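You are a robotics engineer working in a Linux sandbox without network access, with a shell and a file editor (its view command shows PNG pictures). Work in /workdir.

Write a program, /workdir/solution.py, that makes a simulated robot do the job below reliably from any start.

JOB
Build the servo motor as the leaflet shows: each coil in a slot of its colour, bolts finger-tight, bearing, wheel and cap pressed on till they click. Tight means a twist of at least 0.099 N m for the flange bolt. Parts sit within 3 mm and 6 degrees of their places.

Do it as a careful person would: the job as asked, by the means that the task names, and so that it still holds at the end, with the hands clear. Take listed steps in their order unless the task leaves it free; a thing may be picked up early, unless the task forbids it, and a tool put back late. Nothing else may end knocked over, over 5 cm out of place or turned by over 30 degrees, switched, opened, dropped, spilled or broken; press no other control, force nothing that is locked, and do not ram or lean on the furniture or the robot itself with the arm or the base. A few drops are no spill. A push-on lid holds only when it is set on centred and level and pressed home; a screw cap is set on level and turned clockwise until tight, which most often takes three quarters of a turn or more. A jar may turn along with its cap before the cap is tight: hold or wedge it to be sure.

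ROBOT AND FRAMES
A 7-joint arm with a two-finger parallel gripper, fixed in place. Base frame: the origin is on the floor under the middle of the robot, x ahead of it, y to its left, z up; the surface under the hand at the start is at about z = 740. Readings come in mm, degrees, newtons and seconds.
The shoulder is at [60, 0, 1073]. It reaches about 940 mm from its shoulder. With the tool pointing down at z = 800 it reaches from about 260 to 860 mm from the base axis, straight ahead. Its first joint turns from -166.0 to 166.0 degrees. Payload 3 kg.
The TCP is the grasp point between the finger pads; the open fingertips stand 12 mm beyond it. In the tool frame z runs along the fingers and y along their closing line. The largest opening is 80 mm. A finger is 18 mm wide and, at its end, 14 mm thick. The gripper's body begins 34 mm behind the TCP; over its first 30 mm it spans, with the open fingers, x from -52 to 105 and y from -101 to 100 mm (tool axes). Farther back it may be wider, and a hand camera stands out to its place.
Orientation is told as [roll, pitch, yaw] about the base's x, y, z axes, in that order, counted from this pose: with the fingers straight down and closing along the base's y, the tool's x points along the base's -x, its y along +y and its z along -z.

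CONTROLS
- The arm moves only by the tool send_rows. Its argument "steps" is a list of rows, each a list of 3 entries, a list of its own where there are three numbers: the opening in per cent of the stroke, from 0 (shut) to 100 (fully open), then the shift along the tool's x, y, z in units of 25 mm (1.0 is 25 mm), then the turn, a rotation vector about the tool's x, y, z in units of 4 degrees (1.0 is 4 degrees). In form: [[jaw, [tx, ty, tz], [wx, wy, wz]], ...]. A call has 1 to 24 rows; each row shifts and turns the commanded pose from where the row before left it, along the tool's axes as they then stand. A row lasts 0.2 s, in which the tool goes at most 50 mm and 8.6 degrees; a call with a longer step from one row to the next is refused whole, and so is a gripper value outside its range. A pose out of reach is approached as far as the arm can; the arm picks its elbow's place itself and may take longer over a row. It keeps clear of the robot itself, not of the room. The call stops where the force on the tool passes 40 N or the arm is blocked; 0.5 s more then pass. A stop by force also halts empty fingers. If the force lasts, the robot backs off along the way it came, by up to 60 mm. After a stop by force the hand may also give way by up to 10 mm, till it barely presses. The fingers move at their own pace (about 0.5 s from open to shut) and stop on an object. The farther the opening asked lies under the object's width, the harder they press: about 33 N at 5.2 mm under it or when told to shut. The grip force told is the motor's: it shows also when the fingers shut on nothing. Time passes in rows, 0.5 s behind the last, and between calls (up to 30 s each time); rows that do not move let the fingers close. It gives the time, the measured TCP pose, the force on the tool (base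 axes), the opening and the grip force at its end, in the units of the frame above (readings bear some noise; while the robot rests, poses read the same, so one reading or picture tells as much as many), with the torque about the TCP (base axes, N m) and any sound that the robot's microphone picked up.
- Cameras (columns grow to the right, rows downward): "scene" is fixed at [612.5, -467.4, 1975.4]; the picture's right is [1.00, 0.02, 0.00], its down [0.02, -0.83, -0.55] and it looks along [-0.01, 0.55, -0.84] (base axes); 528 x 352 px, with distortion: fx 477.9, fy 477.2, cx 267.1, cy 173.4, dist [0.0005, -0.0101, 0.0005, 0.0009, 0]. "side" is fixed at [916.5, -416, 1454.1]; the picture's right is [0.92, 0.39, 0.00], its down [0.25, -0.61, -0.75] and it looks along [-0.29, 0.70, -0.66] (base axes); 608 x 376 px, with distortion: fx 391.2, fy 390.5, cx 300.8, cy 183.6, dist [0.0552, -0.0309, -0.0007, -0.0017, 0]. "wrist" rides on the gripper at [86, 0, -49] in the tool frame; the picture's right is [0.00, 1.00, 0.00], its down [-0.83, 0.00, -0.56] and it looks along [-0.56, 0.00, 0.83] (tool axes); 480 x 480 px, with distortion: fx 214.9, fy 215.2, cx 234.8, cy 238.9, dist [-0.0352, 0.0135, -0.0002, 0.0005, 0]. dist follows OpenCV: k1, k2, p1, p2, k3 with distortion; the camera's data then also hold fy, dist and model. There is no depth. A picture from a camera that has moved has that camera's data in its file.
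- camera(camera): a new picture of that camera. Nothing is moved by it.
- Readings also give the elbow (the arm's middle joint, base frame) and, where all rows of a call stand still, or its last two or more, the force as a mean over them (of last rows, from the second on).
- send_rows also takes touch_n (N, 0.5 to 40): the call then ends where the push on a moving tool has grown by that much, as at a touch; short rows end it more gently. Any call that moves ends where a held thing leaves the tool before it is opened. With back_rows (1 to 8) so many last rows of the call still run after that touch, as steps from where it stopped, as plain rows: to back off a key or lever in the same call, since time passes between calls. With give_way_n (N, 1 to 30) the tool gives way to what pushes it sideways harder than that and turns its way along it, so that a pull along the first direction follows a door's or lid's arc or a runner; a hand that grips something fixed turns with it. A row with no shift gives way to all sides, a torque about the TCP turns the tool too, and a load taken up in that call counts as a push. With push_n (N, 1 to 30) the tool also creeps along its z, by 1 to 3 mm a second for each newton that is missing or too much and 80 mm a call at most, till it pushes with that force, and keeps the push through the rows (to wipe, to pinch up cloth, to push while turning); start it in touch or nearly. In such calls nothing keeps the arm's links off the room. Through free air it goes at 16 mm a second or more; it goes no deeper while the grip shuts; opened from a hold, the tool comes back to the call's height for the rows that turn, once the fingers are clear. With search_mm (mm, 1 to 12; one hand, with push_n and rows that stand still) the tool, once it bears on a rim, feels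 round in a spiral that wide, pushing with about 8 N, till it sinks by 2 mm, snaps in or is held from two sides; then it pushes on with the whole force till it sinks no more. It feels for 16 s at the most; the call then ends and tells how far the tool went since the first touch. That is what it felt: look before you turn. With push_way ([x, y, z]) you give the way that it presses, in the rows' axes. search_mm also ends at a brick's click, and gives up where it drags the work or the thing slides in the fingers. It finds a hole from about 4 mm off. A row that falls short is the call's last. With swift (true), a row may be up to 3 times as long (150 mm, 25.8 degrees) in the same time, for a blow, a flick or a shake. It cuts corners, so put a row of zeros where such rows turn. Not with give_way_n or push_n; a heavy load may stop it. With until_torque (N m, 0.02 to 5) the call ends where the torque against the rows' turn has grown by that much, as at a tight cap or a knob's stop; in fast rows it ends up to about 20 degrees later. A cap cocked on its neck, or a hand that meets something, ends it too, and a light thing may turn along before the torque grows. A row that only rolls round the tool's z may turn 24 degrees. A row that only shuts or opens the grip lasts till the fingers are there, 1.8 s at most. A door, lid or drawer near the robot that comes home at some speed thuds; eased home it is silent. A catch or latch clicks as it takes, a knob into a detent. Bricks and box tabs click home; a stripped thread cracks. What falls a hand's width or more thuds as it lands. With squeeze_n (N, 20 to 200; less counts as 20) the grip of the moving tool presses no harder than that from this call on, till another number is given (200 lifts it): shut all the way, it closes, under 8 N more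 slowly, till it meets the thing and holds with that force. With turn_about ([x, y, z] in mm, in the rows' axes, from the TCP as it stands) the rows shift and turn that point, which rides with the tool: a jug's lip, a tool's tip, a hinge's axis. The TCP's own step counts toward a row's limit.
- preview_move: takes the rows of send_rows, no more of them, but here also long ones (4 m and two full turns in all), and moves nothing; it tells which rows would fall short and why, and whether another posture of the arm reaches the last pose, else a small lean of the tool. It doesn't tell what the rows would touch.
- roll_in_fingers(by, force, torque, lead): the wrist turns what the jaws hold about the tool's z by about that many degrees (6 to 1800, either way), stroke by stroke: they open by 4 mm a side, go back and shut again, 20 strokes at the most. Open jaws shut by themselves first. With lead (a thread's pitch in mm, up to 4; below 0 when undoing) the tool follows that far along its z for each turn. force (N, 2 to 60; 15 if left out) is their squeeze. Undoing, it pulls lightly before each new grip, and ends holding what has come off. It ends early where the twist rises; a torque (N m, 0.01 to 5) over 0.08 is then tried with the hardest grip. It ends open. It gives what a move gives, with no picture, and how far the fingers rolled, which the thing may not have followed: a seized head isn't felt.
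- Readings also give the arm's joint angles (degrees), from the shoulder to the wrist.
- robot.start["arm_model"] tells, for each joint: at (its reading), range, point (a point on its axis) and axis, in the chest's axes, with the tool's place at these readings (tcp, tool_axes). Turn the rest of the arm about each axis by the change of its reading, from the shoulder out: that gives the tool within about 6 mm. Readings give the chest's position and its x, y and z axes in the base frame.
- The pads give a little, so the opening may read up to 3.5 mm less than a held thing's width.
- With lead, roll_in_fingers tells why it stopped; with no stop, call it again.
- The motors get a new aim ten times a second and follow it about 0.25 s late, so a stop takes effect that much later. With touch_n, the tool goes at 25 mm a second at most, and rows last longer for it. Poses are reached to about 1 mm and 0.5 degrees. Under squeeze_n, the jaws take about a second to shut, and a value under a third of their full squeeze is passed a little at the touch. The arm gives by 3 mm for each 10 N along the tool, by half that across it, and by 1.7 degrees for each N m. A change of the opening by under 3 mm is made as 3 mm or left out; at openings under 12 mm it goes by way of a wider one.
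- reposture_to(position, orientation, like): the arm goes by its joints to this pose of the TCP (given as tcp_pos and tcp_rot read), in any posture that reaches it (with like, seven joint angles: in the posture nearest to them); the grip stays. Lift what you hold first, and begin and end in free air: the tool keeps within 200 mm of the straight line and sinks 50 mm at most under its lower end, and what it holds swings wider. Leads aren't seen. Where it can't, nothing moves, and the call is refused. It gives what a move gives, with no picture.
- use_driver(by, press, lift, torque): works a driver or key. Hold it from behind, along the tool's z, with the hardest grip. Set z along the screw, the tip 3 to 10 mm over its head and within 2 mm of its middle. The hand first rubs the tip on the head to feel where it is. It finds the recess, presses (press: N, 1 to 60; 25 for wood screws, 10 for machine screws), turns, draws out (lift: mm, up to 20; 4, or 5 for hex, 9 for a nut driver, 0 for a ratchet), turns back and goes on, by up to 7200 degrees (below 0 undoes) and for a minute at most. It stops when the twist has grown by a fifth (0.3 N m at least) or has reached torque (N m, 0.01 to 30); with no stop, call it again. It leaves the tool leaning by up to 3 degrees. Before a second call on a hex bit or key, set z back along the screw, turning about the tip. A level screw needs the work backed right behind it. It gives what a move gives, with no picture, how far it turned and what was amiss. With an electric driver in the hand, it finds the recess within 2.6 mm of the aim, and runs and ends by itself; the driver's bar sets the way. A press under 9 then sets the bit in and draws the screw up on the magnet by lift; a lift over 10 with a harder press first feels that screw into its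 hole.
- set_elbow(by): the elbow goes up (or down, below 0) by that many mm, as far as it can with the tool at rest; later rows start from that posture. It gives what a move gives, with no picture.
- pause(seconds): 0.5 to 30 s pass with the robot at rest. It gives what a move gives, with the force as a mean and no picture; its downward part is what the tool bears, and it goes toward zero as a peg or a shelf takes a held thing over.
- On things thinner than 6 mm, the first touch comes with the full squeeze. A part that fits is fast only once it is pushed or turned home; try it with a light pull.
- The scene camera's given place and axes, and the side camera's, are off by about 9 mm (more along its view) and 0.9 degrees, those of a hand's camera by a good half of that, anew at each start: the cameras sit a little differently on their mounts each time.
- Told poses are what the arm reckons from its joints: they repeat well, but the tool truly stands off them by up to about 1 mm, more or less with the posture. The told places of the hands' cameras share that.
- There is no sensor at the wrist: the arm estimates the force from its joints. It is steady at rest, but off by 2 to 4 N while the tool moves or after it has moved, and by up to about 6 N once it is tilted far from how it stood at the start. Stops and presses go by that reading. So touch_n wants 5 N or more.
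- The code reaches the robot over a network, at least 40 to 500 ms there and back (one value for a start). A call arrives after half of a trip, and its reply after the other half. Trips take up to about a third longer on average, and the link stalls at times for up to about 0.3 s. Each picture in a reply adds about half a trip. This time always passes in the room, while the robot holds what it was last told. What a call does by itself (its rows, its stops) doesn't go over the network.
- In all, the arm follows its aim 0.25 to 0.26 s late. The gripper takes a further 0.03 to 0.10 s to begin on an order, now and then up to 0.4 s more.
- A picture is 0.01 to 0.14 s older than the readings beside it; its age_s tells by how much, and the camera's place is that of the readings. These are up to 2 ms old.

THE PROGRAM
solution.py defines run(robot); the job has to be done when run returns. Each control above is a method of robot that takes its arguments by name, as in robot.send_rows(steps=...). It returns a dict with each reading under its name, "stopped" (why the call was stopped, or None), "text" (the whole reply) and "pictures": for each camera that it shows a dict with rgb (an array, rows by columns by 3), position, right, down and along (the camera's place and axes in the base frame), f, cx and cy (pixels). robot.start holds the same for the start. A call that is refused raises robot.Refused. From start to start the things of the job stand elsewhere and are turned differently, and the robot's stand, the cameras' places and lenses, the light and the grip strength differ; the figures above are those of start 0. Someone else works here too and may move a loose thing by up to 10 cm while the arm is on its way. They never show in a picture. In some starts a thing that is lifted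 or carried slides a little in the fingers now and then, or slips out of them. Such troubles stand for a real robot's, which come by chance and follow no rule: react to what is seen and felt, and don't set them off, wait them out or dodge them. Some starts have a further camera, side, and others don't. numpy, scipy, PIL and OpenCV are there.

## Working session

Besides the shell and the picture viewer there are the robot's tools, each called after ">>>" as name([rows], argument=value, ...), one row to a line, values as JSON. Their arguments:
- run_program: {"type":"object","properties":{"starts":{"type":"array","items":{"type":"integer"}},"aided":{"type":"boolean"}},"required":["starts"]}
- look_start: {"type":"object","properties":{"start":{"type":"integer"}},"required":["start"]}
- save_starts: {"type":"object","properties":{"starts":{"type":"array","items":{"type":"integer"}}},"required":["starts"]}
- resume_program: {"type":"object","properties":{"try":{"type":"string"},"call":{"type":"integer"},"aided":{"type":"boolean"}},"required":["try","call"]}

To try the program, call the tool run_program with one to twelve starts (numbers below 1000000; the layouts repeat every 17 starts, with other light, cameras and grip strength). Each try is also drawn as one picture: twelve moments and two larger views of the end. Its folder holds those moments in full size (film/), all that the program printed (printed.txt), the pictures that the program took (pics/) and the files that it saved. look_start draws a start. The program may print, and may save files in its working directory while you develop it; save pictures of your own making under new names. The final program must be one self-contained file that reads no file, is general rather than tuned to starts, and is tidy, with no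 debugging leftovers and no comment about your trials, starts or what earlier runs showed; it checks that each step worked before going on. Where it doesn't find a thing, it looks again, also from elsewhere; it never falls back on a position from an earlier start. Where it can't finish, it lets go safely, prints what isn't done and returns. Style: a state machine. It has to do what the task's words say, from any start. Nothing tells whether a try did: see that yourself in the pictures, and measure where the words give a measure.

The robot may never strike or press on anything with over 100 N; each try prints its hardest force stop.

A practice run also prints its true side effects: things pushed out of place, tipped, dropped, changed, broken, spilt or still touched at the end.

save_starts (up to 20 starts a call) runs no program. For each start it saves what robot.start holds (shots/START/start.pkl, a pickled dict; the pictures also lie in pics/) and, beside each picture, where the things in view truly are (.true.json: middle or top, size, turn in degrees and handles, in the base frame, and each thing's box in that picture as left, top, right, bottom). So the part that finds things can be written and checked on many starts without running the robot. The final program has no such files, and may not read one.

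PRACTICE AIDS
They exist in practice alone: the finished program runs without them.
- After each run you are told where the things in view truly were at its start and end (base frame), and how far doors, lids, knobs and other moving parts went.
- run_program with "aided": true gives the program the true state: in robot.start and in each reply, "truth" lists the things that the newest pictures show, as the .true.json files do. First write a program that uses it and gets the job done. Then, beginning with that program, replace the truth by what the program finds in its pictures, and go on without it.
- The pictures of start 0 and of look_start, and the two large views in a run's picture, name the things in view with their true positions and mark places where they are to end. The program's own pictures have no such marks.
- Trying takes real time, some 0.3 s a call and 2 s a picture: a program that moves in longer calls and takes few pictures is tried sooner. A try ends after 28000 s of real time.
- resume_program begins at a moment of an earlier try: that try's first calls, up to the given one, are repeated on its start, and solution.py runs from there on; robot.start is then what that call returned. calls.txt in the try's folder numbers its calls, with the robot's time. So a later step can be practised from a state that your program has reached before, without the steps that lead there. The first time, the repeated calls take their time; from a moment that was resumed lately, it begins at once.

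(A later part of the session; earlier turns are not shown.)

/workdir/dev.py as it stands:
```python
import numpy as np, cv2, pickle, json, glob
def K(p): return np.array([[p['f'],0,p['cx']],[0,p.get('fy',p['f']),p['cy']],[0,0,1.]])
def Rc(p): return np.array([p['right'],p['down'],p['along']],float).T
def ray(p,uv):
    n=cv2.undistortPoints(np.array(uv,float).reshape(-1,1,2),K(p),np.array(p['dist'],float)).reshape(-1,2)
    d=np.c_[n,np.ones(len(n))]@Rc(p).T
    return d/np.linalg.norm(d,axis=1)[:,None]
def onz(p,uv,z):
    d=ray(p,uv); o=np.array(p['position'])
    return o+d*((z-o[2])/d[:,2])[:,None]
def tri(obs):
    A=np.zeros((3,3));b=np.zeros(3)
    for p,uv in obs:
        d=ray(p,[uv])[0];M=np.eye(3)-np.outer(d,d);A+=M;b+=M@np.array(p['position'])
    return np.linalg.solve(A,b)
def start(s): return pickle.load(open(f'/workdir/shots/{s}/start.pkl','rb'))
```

>>> run_program(starts=[0,17,34])

```text
start 0: the program ran to its end; ended at 180 s after 164 calls; force stops 0; side effects: none; picture: runs/003_start0/film.png
truly, at the start (base frame, mm): red coil middle [539.0, 412.0, 771.0], turned 109.0 degrees; yellow coil middle [359.0, 252.0, 771.0], turned -91.0 degrees; blue coil middle [252.0, 390.0, 771.0], turned 40.0 degrees; red coil middle [353.0, 674.0, 771.0], turned 42.0 degrees; yellow coil middle [536.0, 447.0, 772.0], turned -45.0 degrees; blue coil middle [392.0, 505.0, 774.0], turned 51.0 degrees; red coil middle [223.0, 598.0, 771.0], turned 149.0 degrees; yellow coil middle [527.0, 227.0, 771.0], turned 136.0 degrees; blue coil middle [489.0, 594.0, 771.0], turned -49.0 degrees; servo rotor middle [873.0, 292.0, 810.0], turned -6.0 degrees; busbar ring middle [714.0, 410.0, 747.0], turned 64.0 degrees; rear housing middle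 [946.0, 93.0, 766.0], turned 6.0 degrees; sealed bearing middle [777.0, 123.0, 745.0], turned -57.0 degrees; flange bolt middle [177.0, 467.0, 746.0], turned -151.0 degrees; flange bolt middle [613.0, 160.0, 746.0], turned -30.0 degrees; flange bolt middle [450.0, 319.0, 746.0], turned 20.0 degrees
truly, at the end (base frame, mm): red coil middle [539.0, 412.0, 771.0], turned 109.0 degrees; yellow coil middle [359.0, 252.0, 771.0], turned -91.0 degrees; blue coil middle [252.0, 390.0, 771.0], turned 40.0 degrees; red coil middle [353.0, 674.0, 771.0], turned 42.0 degrees; yellow coil middle [536.0, 447.0, 772.0], turned -45.0 degrees; blue coil middle [392.0, 505.0, 774.0], turned 51.0 degrees; red coil middle [223.0, 598.0, 771.0], turned 149.0 degrees; yellow coil middle [527.0, 227.0, 771.0], turned 136.0 degrees; blue coil middle [489.0, 594.0, 771.0], turned -49.0 degrees; servo rotor middle [873.0, 292.0, 810.0], turned -6.0 degrees; busbar ring middle [714.0, 410.0, 747.0], turned 64.0 degrees; rear housing middle [946.0, 93.0, 766.0], turned 6.0 degrees; sealed bearing middle [777.0, 123.0, 745.0], turned -57.0 degrees; flange bolt middle [177.0, 467.0, 746.0], turned -151.0 degrees; flange bolt middle [613.0, 160.0, 746.0], turned -30.0 degrees; flange bolt middle [450.0, 319.0, 746.0], turned 20.0 degrees
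 -1.5, -1.0] w 80.0 None t 141.5 [] 1.3
pic 41 wheel 1.33 None
go [606.6  63.6 803.5] -> [606.3, 64.3, 803.3] [0.1, 0.2, -60.3] err [ 0.1   0.02 -0.3 ] F [-0.6, 0.5, -0.1] w 80.0 None t 146.3 [] 2.27
pic 42 wheel 1.02 None
go [545.8  57.9 950. ] -> [545.4, 57.9, 950.0] [0.3, -0.2, -59.9] err [0.2 0.4 0.2] F [1.3, 0.2, -1.4] w 80.0 None t 149.0 [] 1.09
unreachable cap 0 90
go [728.6 -45.  811.1] -> [727.1, -46.2, 811.2] [0.4, 34.3, 0.0] err [ 0.4  -0.08 -0.  ] F [0.3, -1.6, 0.4] w 80.0 None t 151.6 [] 1.57
pic 43 cap 0.79 None
go [672.6 -45.  834. ] -> [673.4, -45.8, 834.5] [-0.1, -10.8, 0.1] err [-0.08  0.02  0.1 ] F [0.6, -1.7, -2.7] w 80.0 None t 154.8 [] 1.32
pic 44 cap 1.04 None
go [686.  -46.7 835. ] -> [686.3, -45.6, 835.9] [0.0, 0.4, -59.8] err [-0.   -0.18  0.2 ] F [-0.2, 2.0, -2.0] w 80.0 None t 158.2 [] 1.47
pic 45 cap 1.33 None
go [617.6 -41.3 950. ] -> [616.5, -42.0, 948.8] [0.1, 0.1, -59.6] err [0.1 0.2 0. ] F [0.1, 0.3, -0.7] w 80.0 None t 160.7 [] 1.02
unreachable bear 0 80
unreachable bear 0 80
go [783.9 123.  804.5] -> [784.2, 123.6, 804.5] [-0.1, -5.5, -0.1] err [-0.11 -0.28 -0.1 ] F [1.0, -0.1, -1.7] w 80.0 None t 162.9 [] 2.23
pic 46 bear 1.14 None
go [781.5 117.7 804.5] -> [782.6, 117.7, 805.0] [-0.1, -5.6, -50.1] err [-0.11 -0.18 -0.1 ] F [1.7, -0.9, -0.5] w 80.0 None t 166.2 [] 1.67
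pic 47 bear 1.0 None
go [704.2 105.8 950. ] -> [703.5, 105.8, 949.7] [-0.1, -5.7, -49.9] err [ 0.1  0.1 -0. ] F [0.5, 0.6, -1.4] w 80.0 None t 168.9 [] 1.1
unreachable rear 0 60
unreachable rear 0 60
unreachable rear 0 40
unreachable rear 30 45
unreachable rear -30 45
go [633.2  95.2 950. ] -> [632.6, 95.1, 950.5] [0.0, -5.8, -49.9] err [ 0.1  0.1 -0. ] F [0.8, -1.3, -1.9] w 80.0 None t 170.0 [] 0.77
go [ 735.4  267.7 1031.3] -> [736.5, 268.0, 1030.5] [0.0, -10.6, 10.1] err [ 0.02 -0.18  0.1 ] F [-0.3, -1.5, -3.2] w 80.0 None t 172.2 [] 2.08
pic 48 rotor 1.18 None
unreachable rotor 10 45
unreachable rotor -20 40
go [808.2 280.6 918.3] -> [808.3, 280.0, 918.5] [0.0, -25.5, 10.2] err [ 0.09 -0.28  0.18] F [1.2, -3.1, -1.7] w 80.0 None t 174.8 [] 0.95
pic 49 rotor 1.27 None
go [828.7 254.8 923.7] -> [829.0, 254.3, 923.3] [0.1, -20.9, 40.1] err [0.14 0.12 0.09] F [0.8, 0.0, 0.2] w 80.0 None t 177.5 [] 1.18
pic 50 rotor 1.26 None
go [746.1 228.9 950. ] -> [745.4, 229.8, 950.2] [-0.2, -21.2, 40.0] err [-0.16  0.2   0.09] F [-0.4, -0.3, -1.9] w 80.0 None t 179.9 [] 0.83
unreachable ring 30 80
unreachable ring 30 80
unreachable ring 70 70
unreachable ring -30 70

start 17: the program ran to its end; ended at 222 s after 179 calls; force stops 0; side effects: none; picture: runs/003_start17/film.png
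truly, at the start (base frame, mm): red coil middle [539.0, 412.0, 771.0], turned 109.0 degrees; yellow coil middle [359.0, 252.0, 771.0], turned -91.0 degrees; blue coil middle [252.0, 391.0, 771.0], turned 40.0 degrees; red coil middle [353.0, 674.0, 771.0], turned 42.0 degrees; yellow coil middle [536.0, 447.0, 772.0], turned -45.0 degrees; blue coil middle [392.0, 505.0, 774.0], turned 51.0 degrees; red coil middle [223.0, 598.0, 771.0], turned 149.0 degrees; yellow coil middle [527.0, 227.0, 771.0], turned 136.0 degrees; blue coil middle [489.0, 594.0, 771.0], turned -49.0 degrees; servo rotor middle [873.0, 292.0, 810.0], turned -6.0 degrees; busbar ring middle [714.0, 410.0, 747.0], turned 64.0 degrees; rear housing middle [946.0, 93.0, 766.0], turned 6.0 degrees; sealed bearing middle [777.0, 123.0, 745.0], turned -57.0 degrees; flange bolt middle [177.0, 467.0, 746.0], turned -150.0 degrees; flange bolt middle [613.0, 160.0, 746.0], turned -30.0 degrees; flange bolt middle [450.0, 319.0, 746.0], turned 20.0 degrees
truly, at the end (base frame, mm): red coil middle [539.0, 412.0, 771.0], turned 109.0 degrees; yellow coil middle [359.0, 252.0, 771.0], turned -91.0 degrees; blue coil middle [252.0, 391.0, 771.0], turned 40.0 degrees; red coil middle [353.0, 674.0, 771.0], turned 42.0 degrees; yellow coil middle [536.0, 447.0, 772.0], turned -45.0 degrees; blue coil middle [392.0, 505.0, 774.0], turned 51.0 degrees; red coil middle [223.0, 598.0, 771.0], turned 149.0 degrees; yellow coil middle [527.0, 227.0, 771.0], turned 136.0 degrees; blue coil middle [489.0, 594.0, 771.0], turned -49.0 degrees; servo rotor middle [873.0, 292.0, 810.0], turned -6.0 degrees; busbar ring middle [714.0, 410.0, 747.0], turned 64.0 degrees; rear housing middle [946.0, 93.0, 766.0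], turned 6.0 degrees; sealed bearing middle [777.0, 123.0, 745.0], turned -57.0 degrees; flange bolt middle [177.0, 467.0, 746.0], turned -150.0 degrees; flange bolt middle [613.0, 160.0, 746.0], turned -30.0 degrees; flange bolt middle [450.0, 319.0, 746.0], turned 20.0 degrees
6 -45.  834. ] -> [672.9, -45.0, 833.6] [0.4, -10.6, 0.0] err [ 0.4  -0.18 -0.  ] F [1.3, 0.0, 0.4] w 80.0 None t 176.1 [] 1.55
pic 45 cap 1.21 None
go [686.  -46.7 835. ] -> [685.9, -46.7, 835.1] [-0.1, -0.1, -60.1] err [-0.1   0.32 -0.1 ] F [-0.1, 0.0, 0.6] w 80.0 None t 180.1 [] 1.5
pic 46 cap 1.2 None
go [617.2 -42.1 950. ] -> [616.7, -42.1, 949.2] [0.1, -0.1, -60.1] err [ 0.2 -0.   0. ] F [-1.1, 1.1, -0.3] w 80.0 None t 182.9 [] 0.94
unreachable bear 0 80
unreachable bear 0 80
go [783.9 123.  804.5] -> [784.1, 122.8, 805.0] [-0.1, -5.5, -0.1] err [-0.11 -0.28 -0.1 ] F [-0.4, 0.0, 1.0] w 80.0 None t 185.2 [] 1.71
pic 47 bear 1.23 None
go [781.5 117.7 804.5] -> [782.0, 118.4, 804.2] [0.0, -5.7, -49.9] err [ 0.01 -0.08  0.1 ] F [0.9, 0.4, -0.2] w 80.0 None t 189.0 [] 1.63
pic 48 bear 1.6 None
go [703.9 106.5 950. ] -> [703.2, 106.4, 949.8] [0.2, -5.7, -49.8] err [ 0.2  0.  -0. ] F [1.2, 1.4, -0.3] w 80.0 None t 192.0 [] 1.31
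unreachable rear 0 60
unreachable rear 0 60
go [911.9  93.  865.5] -> [912.1, 92.8, 864.8] [-0.4, -15.7, 0.0] err [-0.4  -0.08  0.  ] F [-1.0, -0.1, 0.6] w 80.0 None t 195.2 [] 2.45
pic 49 rear 1.34 None
unreachable rear 30 45
unreachable rear -30 45
go [820.9  83.5 950. ] -> [820.4, 83.6, 949.1] [-0.4, -15.8, 0.0] err [-0.   0.1 -0. ] F [-0.8, -0.4, 1.5] w 80.0 None t 198.5 [] 1.31
go [ 735.4  267.7 1031.3] -> [736.2, 266.4, 1033.3] [0.2, -10.7, 10.1] err [ 0.22 -0.08  0.1 ] F [-0.8, 1.3, 2.0] w 80.0 None t 201.0 [] 2.2
pic 50 rotor 1.4 None
go [819.  282.5 946.4] -> [818.7, 283.7, 945.3] [0.1, -10.6, 10.1] err [ 0.12 -0.18  0.1 ] F [-0.2, 0.0, 0.4] w 80.0 None t 204.6 [] 1.55
pic 51 rotor 1.24 None
go [812.1 314.2 941.2] -> [812.1, 313.8, 941.0] [-0.3, -16.0, -20.5] err [-0.44  0.21 -0.48] F [-0.8, 0.0, 2.0] w 80.0 None t 207.6 [] 1.42
pic 52 rotor 1.37 None
go [808.2 280.6 918.3] -> [807.4, 280.3, 918.8] [0.1, -26.1, 10.0] err [0.1  0.32 0.  ] F [-1.0, 1.2, 2.3] w 80.0 None t 210.7 [] 1.24
pic 53 rotor 1.73 None
go [828.7 254.8 923.7] -> [829.8, 254.9, 923.2] [0.4, -20.7, 40.2] err [ 0.47 -0.08  0.19] F [-0.5, -0.5, 0.2] w 80.0 None t 213.9 [] 1.37
pic 54 rotor 1.37 None
go [746.4 229.4 950. ] -> [746.6, 230.2, 950.3] [0.3, -20.8, 40.1] err [-0.2  0.1  0. ] F [-0.9, 0.6, -0.1] w 80.0 None t 216.8 [] 1.21
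unreachable ring 30 80
unreachable ring 30 80
unreachable ring 70 70
go [716.5 408.5 869.3] -> [715.4, 407.4, 869.5] [-0.4, 14.4, -30.0] err [-0.4  -0.18  0.  ] F [0.2, 0.1, -0.6] w 80.0 None t 220.6 [] 2.91
pic 55 ring 1.44 None

start 34: the program ran to its end; ended at 195 s after 179 calls; force stops 0; side effects: none; picture: runs/003_start34/film.png
truly, at the start (base frame, mm): red coil middle [539.0, 412.0, 771.0], turned 109.0 degrees; yellow coil middle [359.0, 252.0, 771.0], turned -91.0 degrees; blue coil middle [252.0, 390.0, 771.0], turned 40.0 degrees; red coil middle [353.0, 674.0, 771.0], turned 42.0 degrees; yellow coil middle [536.0, 447.0, 772.0], turned -45.0 degrees; blue coil middle [392.0, 505.0, 774.0], turned 51.0 degrees; red coil middle [223.0, 598.0, 771.0], turned 149.0 degrees; yellow coil middle [527.0, 227.0, 771.0], turned 136.0 degrees; blue coil middle [489.0, 594.0, 771.0], turned -49.0 degrees; servo rotor middle [873.0, 292.0, 810.0], turned -6.0 degrees; busbar ring middle [714.0, 410.0, 747.0], turned 64.0 degrees; rear housing middle [946.0, 93.0, 766.0], turned 6.0 degrees; sealed bearing middle [777.0, 123.0, 745.0], turned -57.0 degrees; flange bolt middle [177.0, 467.0, 746.0], turned -151.0 degrees; flange bolt middle [613.0, 160.0, 746.0], turned -30.0 degrees; flange bolt middle [450.0, 319.0, 746.0], turned 20.0 degrees
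truly, at the end (base frame, mm): red coil middle [539.0, 412.0, 771.0], turned 109.0 degrees; yellow coil middle [359.0, 252.0, 771.0], turned -91.0 degrees; blue coil middle [252.0, 390.0, 771.0], turned 40.0 degrees; red coil middle [353.0, 674.0, 771.0], turned 42.0 degrees; yellow coil middle [536.0, 447.0, 772.0], turned -45.0 degrees; blue coil middle [392.0, 505.0, 774.0], turned 51.0 degrees; red coil middle [223.0, 598.0, 771.0], turned 149.0 degrees; yellow coil middle [527.0, 227.0, 771.0], turned 136.0 degrees; blue coil middle [489.0, 594.0, 771.0], turned -49.0 degrees; servo rotor middle [873.0, 292.0, 810.0], turned -6.0 degrees; busbar ring middle [714.0, 410.0, 747.0], turned 64.0 degrees; rear housing middle [946.0, 93.0, 766.0], turned 6.0 degrees; sealed bearing middle [777.0, 123.0, 745.0], turned -57.0 degrees; flange bolt middle [177.0, 467.0, 746.0], turned -151.0 degrees; flange bolt middle [613.0, 160.0, 746.0], turned -30.0 degrees; flange bolt middle [450.0, 319.0, 746.0], turned 20.0 degrees
  834. ] -> [672.3, -44.8, 834.1] [0.1, -11.1, -0.4] err [ 0.02  0.32 -0.39] F [0.2, -1.2, -0.8] w 80.0 None t 156.1 [] 1.36
pic 45 cap 1.09 None
go [686.  -46.7 835. ] -> [686.4, -46.6, 835.5] [0.0, 0.2, -59.7] err [-0.    0.02  0.3 ] F [-0.4, -0.6, -0.1] w 80.0 None t 159.6 [] 1.69
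pic 46 cap 1.29 None
go [617.7 -41.8 950. ] -> [617.6, -42.1, 950.0] [0.1, 0.2, -59.6] err [ 0.1  0.  -0. ] F [0.6, -0.7, -1.8] w 80.0 None t 162.2 [] 0.87
unreachable bear 0 80
unreachable bear 0 80
go [783.9 123.  804.5] -> [784.0, 122.0, 804.1] [-0.2, -5.3, -0.1] err [-0.21 -0.48 -0.1 ] F [-0.2, -2.2, 0.0] w 80.0 None t 164.4 [] 1.67
pic 47 bear 0.86 None
go [781.5 117.7 804.5] -> [781.8, 117.9, 804.7] [0.1, -5.9, -50.3] err [ 0.07  0.12 -0.3 ] F [-0.4, -2.1, 0.3] w 80.0 None t 167.6 [] 1.39
pic 48 bear 1.13 None
go [703.5 105.9 950. ] -> [703.0, 106.1, 949.7] [0.2, -5.9, -50.1] err [ 0.2 -0.   0. ] F [0.4, -2.0, -0.7] w 80.0 None t 170.1 [] 1.01
unreachable rear 0 60
unreachable rear 0 60
go [911.9  93.  865.5] -> [911.8, 92.4, 864.7] [-0.2, -15.5, 0.1] err [-0.17 -0.28  0.1 ] F [1.0, -1.2, 1.5] w 80.0 None t 172.5 [] 1.72
pic 49 rear 1.8 None
unreachable rear 30 45
unreachable rear -30 45
go [820.6  83.9 950. ] -> [821.2, 82.3, 949.9] [-0.1, -15.5, 0.0] err [0. 0. 0.] F [-0.1, -1.8, -0.9] w 80.0 None t 175.9 [] 1.52
go [ 735.4  267.7 1031.3] -> [734.5, 268.6, 1031.0] [-0.1, -11.1, 9.9] err [-0.12  0.32 -0.1 ] F [1.5, -2.7, -1.5] w 80.0 None t 177.7 [] 1.27
pic 50 rotor 1.29 None
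go [819.  282.5 946.4] -> [818.3, 283.0, 946.4] [0.1, -10.6, 10.3] err [ 0.16 -0.18  0.29] F [-0.6, -1.8, -0.1] w 80.0 None t 180.9 [] 1.53
pic 51 rotor 1.23 None
go [812.1 314.2 941.2] -> [812.1, 314.7, 940.8] [0.0, -15.9, -20.1] err [-0.03  0.12 -0.1 ] F [2.5, -2.4, 0.1] w 80.0 None t 183.5 [] 1.12
pic 52 rotor 1.23 None
go [808.2 280.6 918.3] -> [807.6, 281.7, 919.3] [0.0, -25.9, 10.0] err [0.   0.12 0.  ] F [2.9, -2.9, 1.3] w 80.0 None t 186.1 [] 1.09
pic 53 rotor 1.27 None
go [828.7 254.8 923.7] -> [828.7, 254.2, 923.6] [-0.3, -20.9, 40.1] err [-0.26  0.12  0.09] F [0.9, -3.3, 0.3] w 80.0 None t 188.8 [] 1.37
pic 54 rotor 1.37 None
go [745.8 229.  950. ] -> [746.1, 229.3, 949.3] [-0.3, -21.1, 40.0] err [-0.1  0.2 -0. ] F [2.5, -0.8, 0.3] w 80.0 None t 191.2 [] 1.03
unreachable ring 30 80
unreachable ring 30 80
unreachable ring 70 70
go [716.5 408.5 869.3] -> [715.7, 408.2, 870.5] [-0.2, 14.5, -29.9] err [-0.22 -0.28  0.1 ] F [0.3, -1.4, -1.8] w 80.0 None t 193.8 [] 1.85
pic 55 ring 1.15 None
```

```bash
cd /workdir; ls -l --time-style=full-iso runs/*/printed.txt runs/*/solution.py
```

```text
-rw-r--r-- 1 agent agent  4824 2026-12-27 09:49:50.977140816 +0000 runs/002_start0/printed.txt
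-rw-r--r-- 1 agent agent  3470 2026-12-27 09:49:21.456391374 +0000 runs/002_start0/solution.py
-rw-r--r-- 1 agent agent  9993 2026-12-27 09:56:25.769123086 +0000 runs/003_start0/printed.txt
-rw-r--r-- 1 agent agent  6143 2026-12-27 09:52:52.265697701 +0000 runs/003_start0/solution.py
-rw-r--r-- 1 agent agent 10661 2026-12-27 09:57:05.037121323 +0000 runs/003_start17/printed.txt
-rw-r--r-- 1 agent agent  6143 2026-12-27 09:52:55.891994679 +0000 runs/003_start17/solution.py
-rw-r--r-- 1 agent agent 10707 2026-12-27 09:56:48.293122075 +0000 runs/003_start34/printed.txt
-rw-r--r-- 1 agent agent  6143 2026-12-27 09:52:55.475687686 +0000 runs/003_start34/solution.py
```

```bash
cd /workdir; cat > ba.py <<'EOF'
from dev import *
import sys
from scipy.spatial.transform import Rotation as Rot
from scipy.optimize import least_squares
from xlib import CAMR
def handmask():
    m=np.full((480,480),255,np.uint8)
    m[445:]=0
    cv2.fillPoly(m,[np.array([[0,370],[100,300],[165,300],[165,380],[100,450],[0,450]]),np.array([[480,370],[380,300],[315,300],[315,380],[380,450],[480,450]])],0)
    return m
def feats(p):
    g=cv2.cvtColor(p['rgb'],cv2.COLOR_RGB2GRAY)
    k,d=cv2.SIFT_create(contrastThreshold=0.01,enable_precise_upscale=True).detectAndCompute(g,handmask())
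    uv=np.array([x.pt for x in k])
    n=cv2.undistortPoints(uv.reshape(-1,1,2),K(p),np.array(p['dist'])).reshape(-1,2)
    return np.c_[n,np.ones(len(n))],d
def pairs(L):
    F=[feats(p) for p in L];out=[]
    bf=cv2.BFMatcher()
    for i in range(len(L)):
        for j in range(i):
            if np.linalg.norm(L[i]['position']-L[j]['position'])>350: continue
            m=[a for a,b in bf.knnMatch(F[i][1],F[j][1],k=2) if a.distance<.7*b.distance]
            if len(m)<8: continue
            a=F[i][0][[x.queryIdx for x in m]];b=F[j][0][[x.trainIdx for x in m]]
            out.append(np.c_[np.full(len(a),i),np.full(len(a),j),a,b])
    return np.vstack(out)
def epi(Rs,Ps,M):
    i=M[:,0].astype(int);j=M[:,1].astype(int)
    a=np.einsum('nij,nj->ni',Rs[i],M[:,2:5]);b=np.einsum('nij,nj->ni',Rs[j],M[:,5:8]);t=Ps[j]-Ps[i]
    na=np.einsum('nji,nj->ni',Rs[i],np.cross(t,b))[:,:2];nb=np.einsum('nji,nj->ni',Rs[j],np.cross(t,a))[:,:2]
    return 215*np.einsum('ni,ni->n',np.cross(t,b),a)/np.sqrt((na**2).sum(1)+(nb**2).sum(1))
if __name__=='__main__':
  for run in sys.argv[1:]:
    L=pickle.load(open(f'runs/{run}/log.pkl','rb'));M=pairs(L);print(run,len(M))
    pickle.dump(M,open(f'runs/{run}/M.pkl','wb'))
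    for mode in ('told','tcp','mix'):
        if mode=='told': Rs=np.array([Rc(p) for p in L]);Ps=np.array([p['position'] for p in L])
        elif mode=='mix': Rs=np.array([Rc(p) for p in L]);Ps=np.array([p['tcp']+p['R']@[86,0,-48] for p in L])
        else: Rs=np.array([p['R']@CAMR for p in L]);Ps=np.array([p['tcp']+p['R']@[86,0,-48] for p in L])
        f=lambda x,M:epi(Rs@Rot.from_rotvec(np.radians(x[:3])).as_matrix(),Ps+Rs@(CAMR.T@x[3:6]),M)
        x=np.zeros(6)
        for th,sc in((15,2),(3,.5),(1.5,.3)):
            Mi=M[abs(f(x,M))<th];x=least_squares(f,x,args=(Mi,),loss='soft_l1',f_scale=sc).x
        print(mode,x.round(2),len(Mi),np.median(abs(f(x,Mi))).round(3))
    print(np.array([p['R'].T@(p['position']-p['tcp']) for p in L]).mean(0),np.array([p['R'].T@(p['position']-p['tcp']) for p in L]).std(0))
EOF
time python3 ba.py 003_start0 003_start17 003_start34
```

```text
003_start0 17808
told [ 0.12  0.32  0.16 -2.66 -1.29  1.65] 7111 0.265
tcp [ 0.11  0.28  0.18 -2.69 -1.15  0.95] 7104 0.273
mix [ 0.11  0.31  0.17 -2.62 -1.26  0.88] 7102 0.27
[ 85.72067155  -0.42613127 -47.94542098] [0.7150921  0.49576729 0.25939788]
003_start17 19715
told [-0.22  0.1  -0.17 -3.82  1.98 -1.83] 6013 0.285
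tcp [-0.21  0.05 -0.11 -3.77  2.   -2.84] 6023 0.286
mix [-0.2   0.1  -0.19 -3.9   2.   -2.8 ] 6000 0.299
[ 86.0531338   -0.28635534 -48.2102304 ] [0.42991873 0.43667224 0.19285263]
003_start34 13717
told [ 0.25 -0.1   0.05 -4.07 -0.15 -1.46] 6083 0.272
tcp [ 0.19 -0.13  0.03 -3.77 -0.02 -2.56] 6095 0.275
mix [ 0.22 -0.1   0.04 -3.99 -0.12 -2.58] 6092 0.27
[ 85.74083476   0.40852651 -48.00748514] [0.71485395 0.60407242 0.26414977]
real	0m39.973s
user	1m12.290s
sys	0m1.658s
```

```bash
cd /workdir; cat >> dev.py <<'EOF'
def proj(p,X):
    X=np.array(X,float).reshape(-1,3);c=(X-p['position'])@Rc(p)
    return cv2.projectPoints(c,np.zeros(3),np.zeros(3),K(p),np.array(p['dist'],float))[0].reshape(-1,2)
def crop(p,X,rad,size=400,flip=True):
    u=proj(p,X)[0];d=np.linalg.norm(np.array(X)-p['position']);r=215*rad/d;s=size/2/r
    M=np.array([[s,0,size/2-s*u[0]],[0,s,size/2-s*u[1]]])
    im=cv2.warpAffine(np.ascontiguousarray(p['rgb'][:,:,::-1]),M,(size,size),flags=cv2.INTER_CUBIC)
    return np.ascontiguousarray(im[::-1,::-1]) if flip else im
def sheet(ims,n,name):
    ims=list(ims)
    while len(ims)%n: ims.append(np.zeros_like(ims[0]))
    cv2.imwrite(f'/workdir/v/{name}.png',np.vstack([np.hstack(ims[i:i+n]) for i in range(0,len(ims),n)]))
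def load(run,n='log.pkl'): return pickle.load(open(f'/workdir/runs/{run}/{n}','rb'))
EOF
python3 -c "
from dev import *
L=load('003_start34')
C={'coil':([353,674,775],45),'coil2':([252,390,775],45),'bolt':([177,467,746],40),'wheel':([600,75,745],35),'cap':([685,-45,760],50),'bear':([777,123,745],30),'rear':([946,93,770],85),'rotor':([873,292,820],90),'ring':([714,410,750],55)}
ims=[];seen=set()
for i,p in enumerate(L):
    if p['tag'] in C:
        X,r=C[p['tag']]
        if np.linalg.norm(X-p['position'])>230: continue
        im=crop(p,X,r,320);cv2.putText(im,f'{i}',(5,20),0,.6,(0,0,255),2);ims.append(im)
print(len(ims));sheet(ims,6,'a')
"
```

```text
27
```

View /workdir/v/a.png

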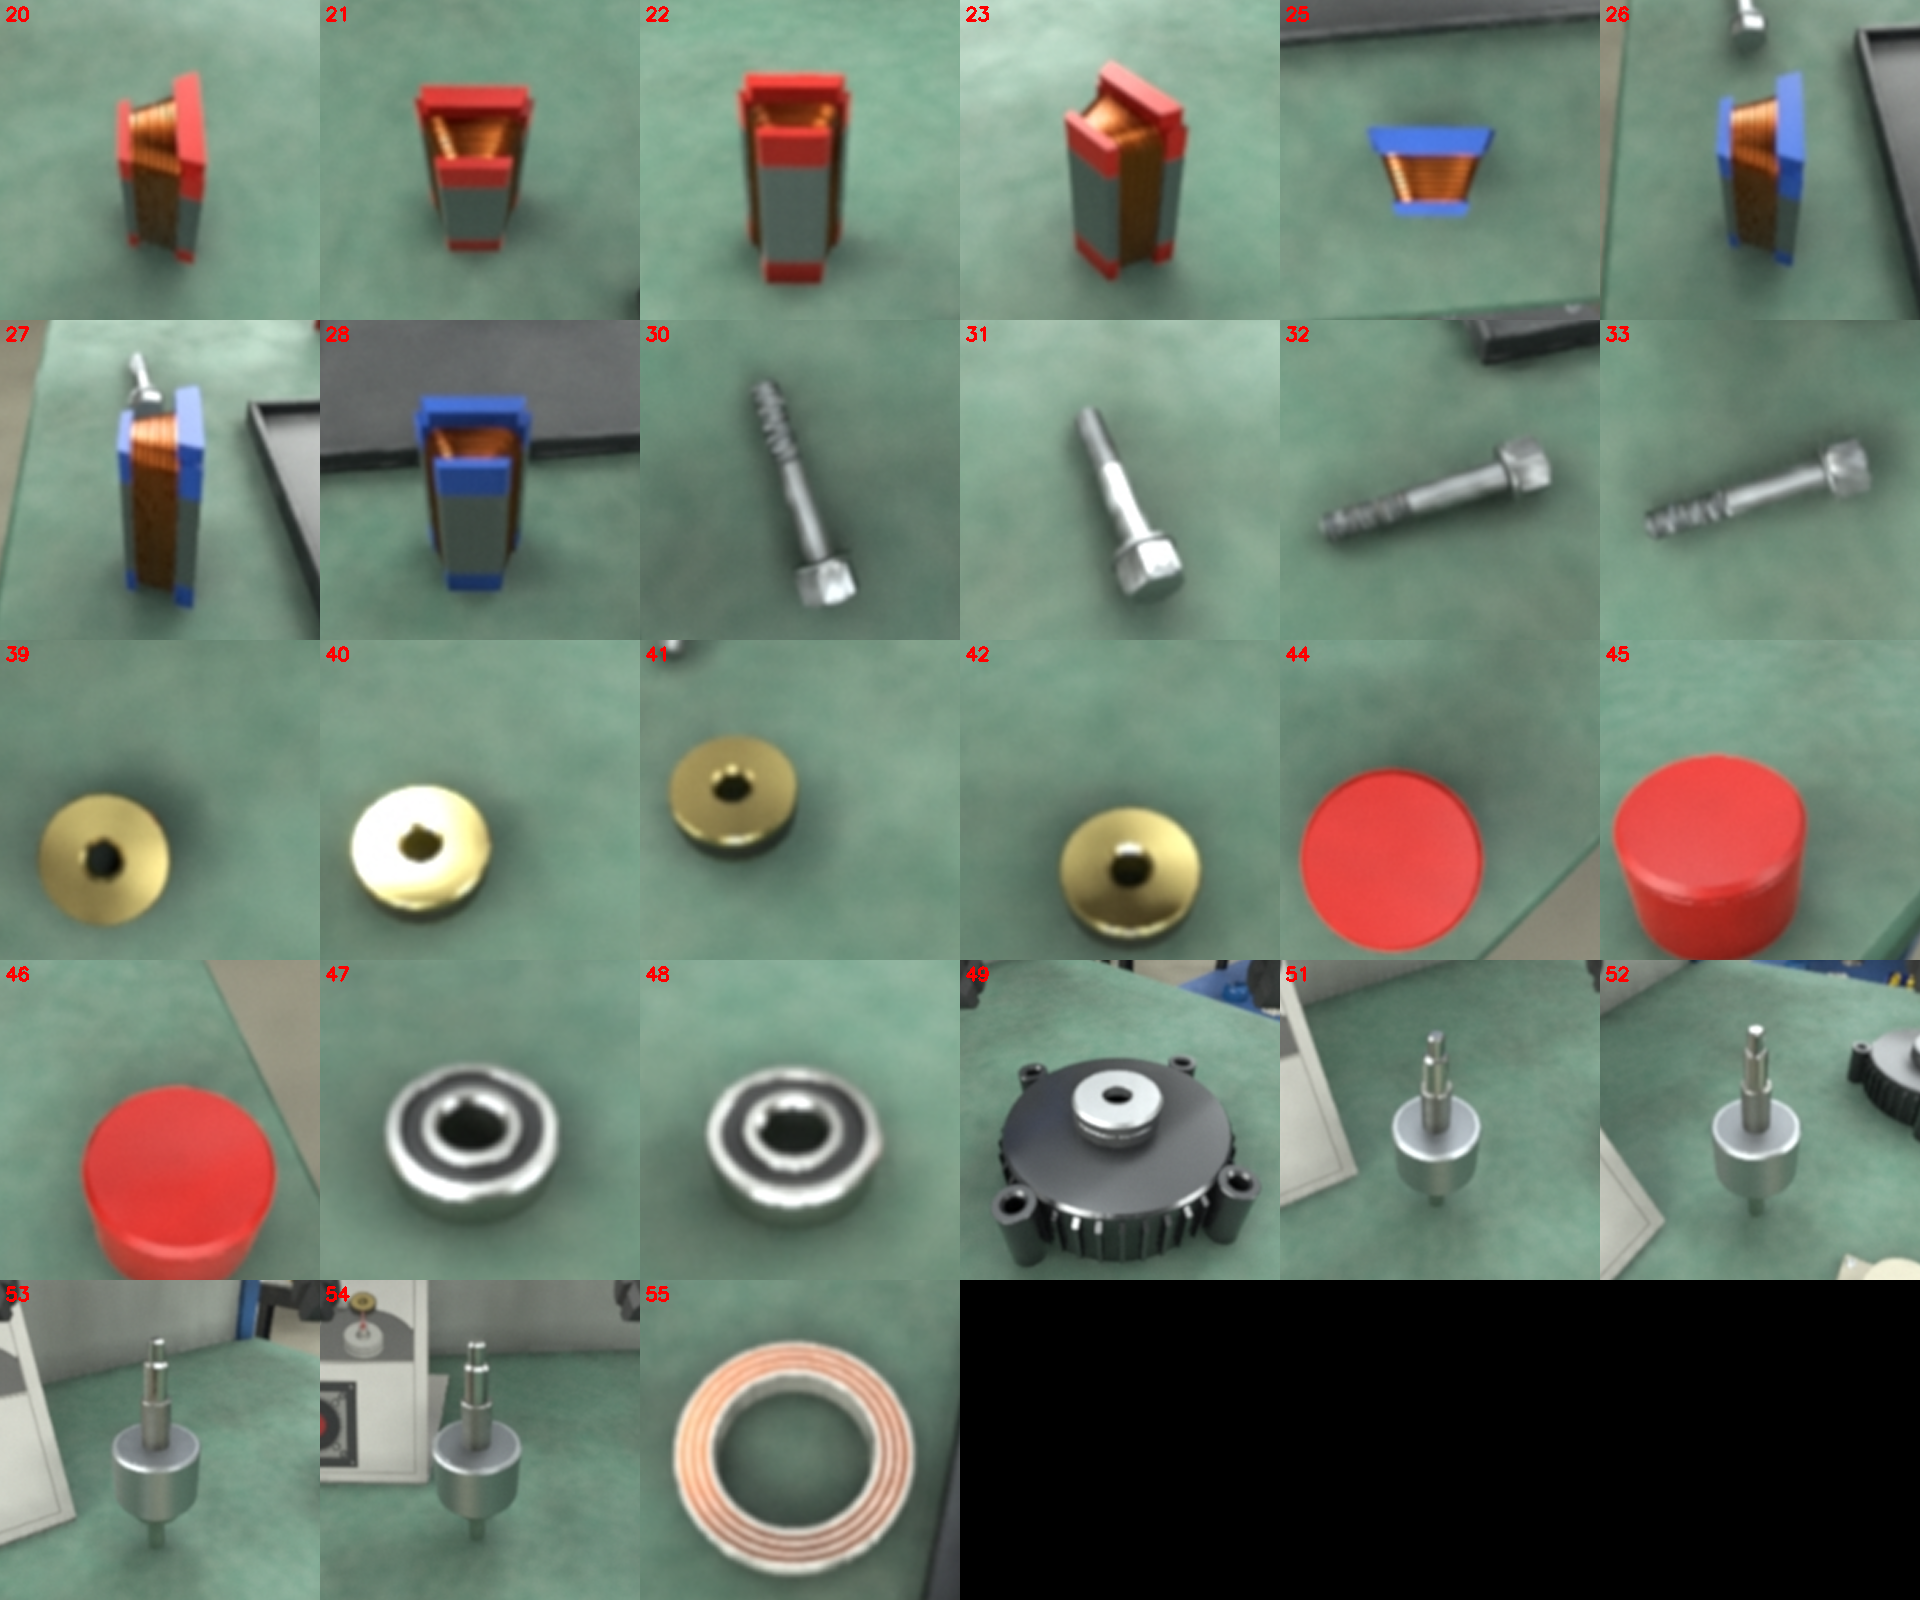

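```bash
cd /workdir; cat > ba2.py <<'EOF'
from ba import *
import scipy.sparse as sp
def solve(L,M,verbose=True):
    n=len(L)
    Rs=np.array([Rc(p) for p in L]);Ps=np.array([p['position'] for p in L])
    def poses(x):
        d=x[6:].reshape(n,6)
        R=Rot.from_rotvec(np.radians(d[:,:3])).as_matrix()@Rs@Rot.from_rotvec(np.radians(x[:3])).as_matrix()
        return R,Ps+Rs@(CAMR.T@x[3:6])+d[:,3:]
    w=np.tile([1/.08]*3+[1/.6]*3,n)
    f0=lambda x,M:epi(*poses(np.r_[x,np.zeros(6*n)]),M)
    x=np.zeros(6)
    for th,sc in((15,2),(3,.5)):
        Mi=M[abs(f0(x,M))<th];x=least_squares(f0,x,args=(Mi,),loss='soft_l1',f_scale=sc).x
    x=np.r_[x,np.zeros(6*n)]
    for it in range(8):
        r=epi(*poses(x),M);Mi=M[abs(r)<(2 if it<3 else 1)];r=epi(*poses(x),Mi)
        J=np.array([(epi(*poses(x+1e-3*e),Mi)-r)/1e-3 for e in np.eye(len(x))]).T
        W=1/(.2**2+r**2)
        H=J.T@(J*W[:,None])+np.diag(np.r_[np.full(6,1e-3),w**2]);g=J.T@(W*r)+np.r_[np.zeros(6),w**2*x[6:]]
        x=x-np.linalg.solve(H,g)
    if verbose: print(x[:6].round(2),np.median(abs(r)).round(3),len(r),x[6:].reshape(n,6).std(0).round(3))
    return x,poses(x)
if __name__=='__main__':
  for run in sys.argv[1:]:
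    L=load(run)
    try: M=load(run,'M.pkl')
    except Exception: M=pairs(L)
    x,(R,P)=solve(L,M)
    d=x[6:].reshape(-1,6)
    o=np.array([p['position']-p['tcp']-p['R']@[86,0,-48] for p in L])
    print('corr',[np.corrcoef(o[:19,k],d[:19,3+k])[0,1].round(2) for k in range(3)])
    if run.endswith('34'): print(np.c_[d,o][:19].round(2))
    for p,r,t in zip(L,R,P):
        p['told']=(p['position'],Rc(p));p['position']=t;p['right'],p['down'],p['along']=r.T
    pickle.dump(L,open(f'runs/{run}/ba.pkl','wb'))
EOF
time python3 ba2.py 003_start0 003_start17 003_start34
```

```text
[ 0.15  0.31  0.14 -2.8  -1.23  1.67] 0.201 6644 [0.036 0.039 0.034 0.257 0.277 0.298]
corr [np.float64(0.06), np.float64(-0.29), np.float64(-0.47)]
[-0.21  0.1  -0.18 -3.87  2.03 -1.98] 0.201 5553 [0.042 0.047 0.045 0.315 0.298 0.299]
corr [np.float64(-0.07), np.float64(-0.4), np.float64(-0.34)]
[ 0.23 -0.1   0.03 -4.07 -0.14 -1.54] 0.2 5681 [0.041 0.039 0.043 0.249 0.266 0.301]
corr [np.float64(-0.29), np.float64(-0.38), np.float64(-0.58)]
[[-0.   -0.02  0.04 -0.2   0.11  0.15  0.27  1.22 -0.08]
 [ 0.01 -0.02  0.02  0.19 -0.18 -0.3  -0.3   1.3  -0.16]
 [-0.01  0.03  0.04  0.47 -0.   -0.07 -0.28  0.66 -0.1 ]
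 [-0.07  0.01 -0.03  0.22  0.02  0.11 -0.46  1.2  -0.11]
 [-0.04 -0.07 -0.03 -0.34  0.21  0.23  0.29  0.89 -0.3 ]
 [-0.02 -0.01  0.02  0.13  0.32  0.79  0.05  0.42 -0.45]
 [ 0.07 -0.03 -0.03 -0.07 -0.26  0.7  -0.53  1.13 -0.41]
 [ 0.11 -0.    0.09 -0.02 -0.39  0.32 -0.18  0.82 -0.17]
 [-0.08 -0.01 -0.02  0.15  0.69  0.02  0.05  0.61 -0.13]
 [-0.01  0.   -0.   -0.1   0.17 -0.2   0.15  0.89  0.17]
 [-0.01  0.03 -0.04  0.14  0.01  0.01 -0.24  1.2  -0.08]
 [ 0.02  0.02  0.03  0.55  0.22 -0.01 -0.32  0.69 -0.25]
 [-0.08 -0.06 -0.02 -0.15  0.42  0.31 -0.15  1.31 -0.14]
 [ 0.02  0.02 -0.05  0.32  0.    0.26 -0.26  1.17 -0.11]
 [-0.04 -0.05 -0.06 -0.01  0.38  0.16 -0.25  0.77 -0.29]
 [ 0.03 -0.03 -0.1   0.32 -0.26  0.2  -0.26  1.   -0.04]
 [ 0.01 -0.08 -0.08 -0.17 -0.35  0.22 -0.78  1.18 -0.13]
 [ 0.08 -0.03  0.    0.03  0.01  0.47 -0.27  0.75  0.03]
 [ 0.01  0.05 -0.05  0.07 -0.29  0.03 -0.57  0.95  0.05]]
real	0m21.407s
user	0m24.858s
sys	0m0.525s
```

```bash
cd /workdir; python3 -c "
from dev import *
L=load('003_start34','ba.pkl')
sheet([crop(L[i],[615,300,815],95,900) for i in (0,2,6,14)],2,'a')
"
```

```text
(no output)
```

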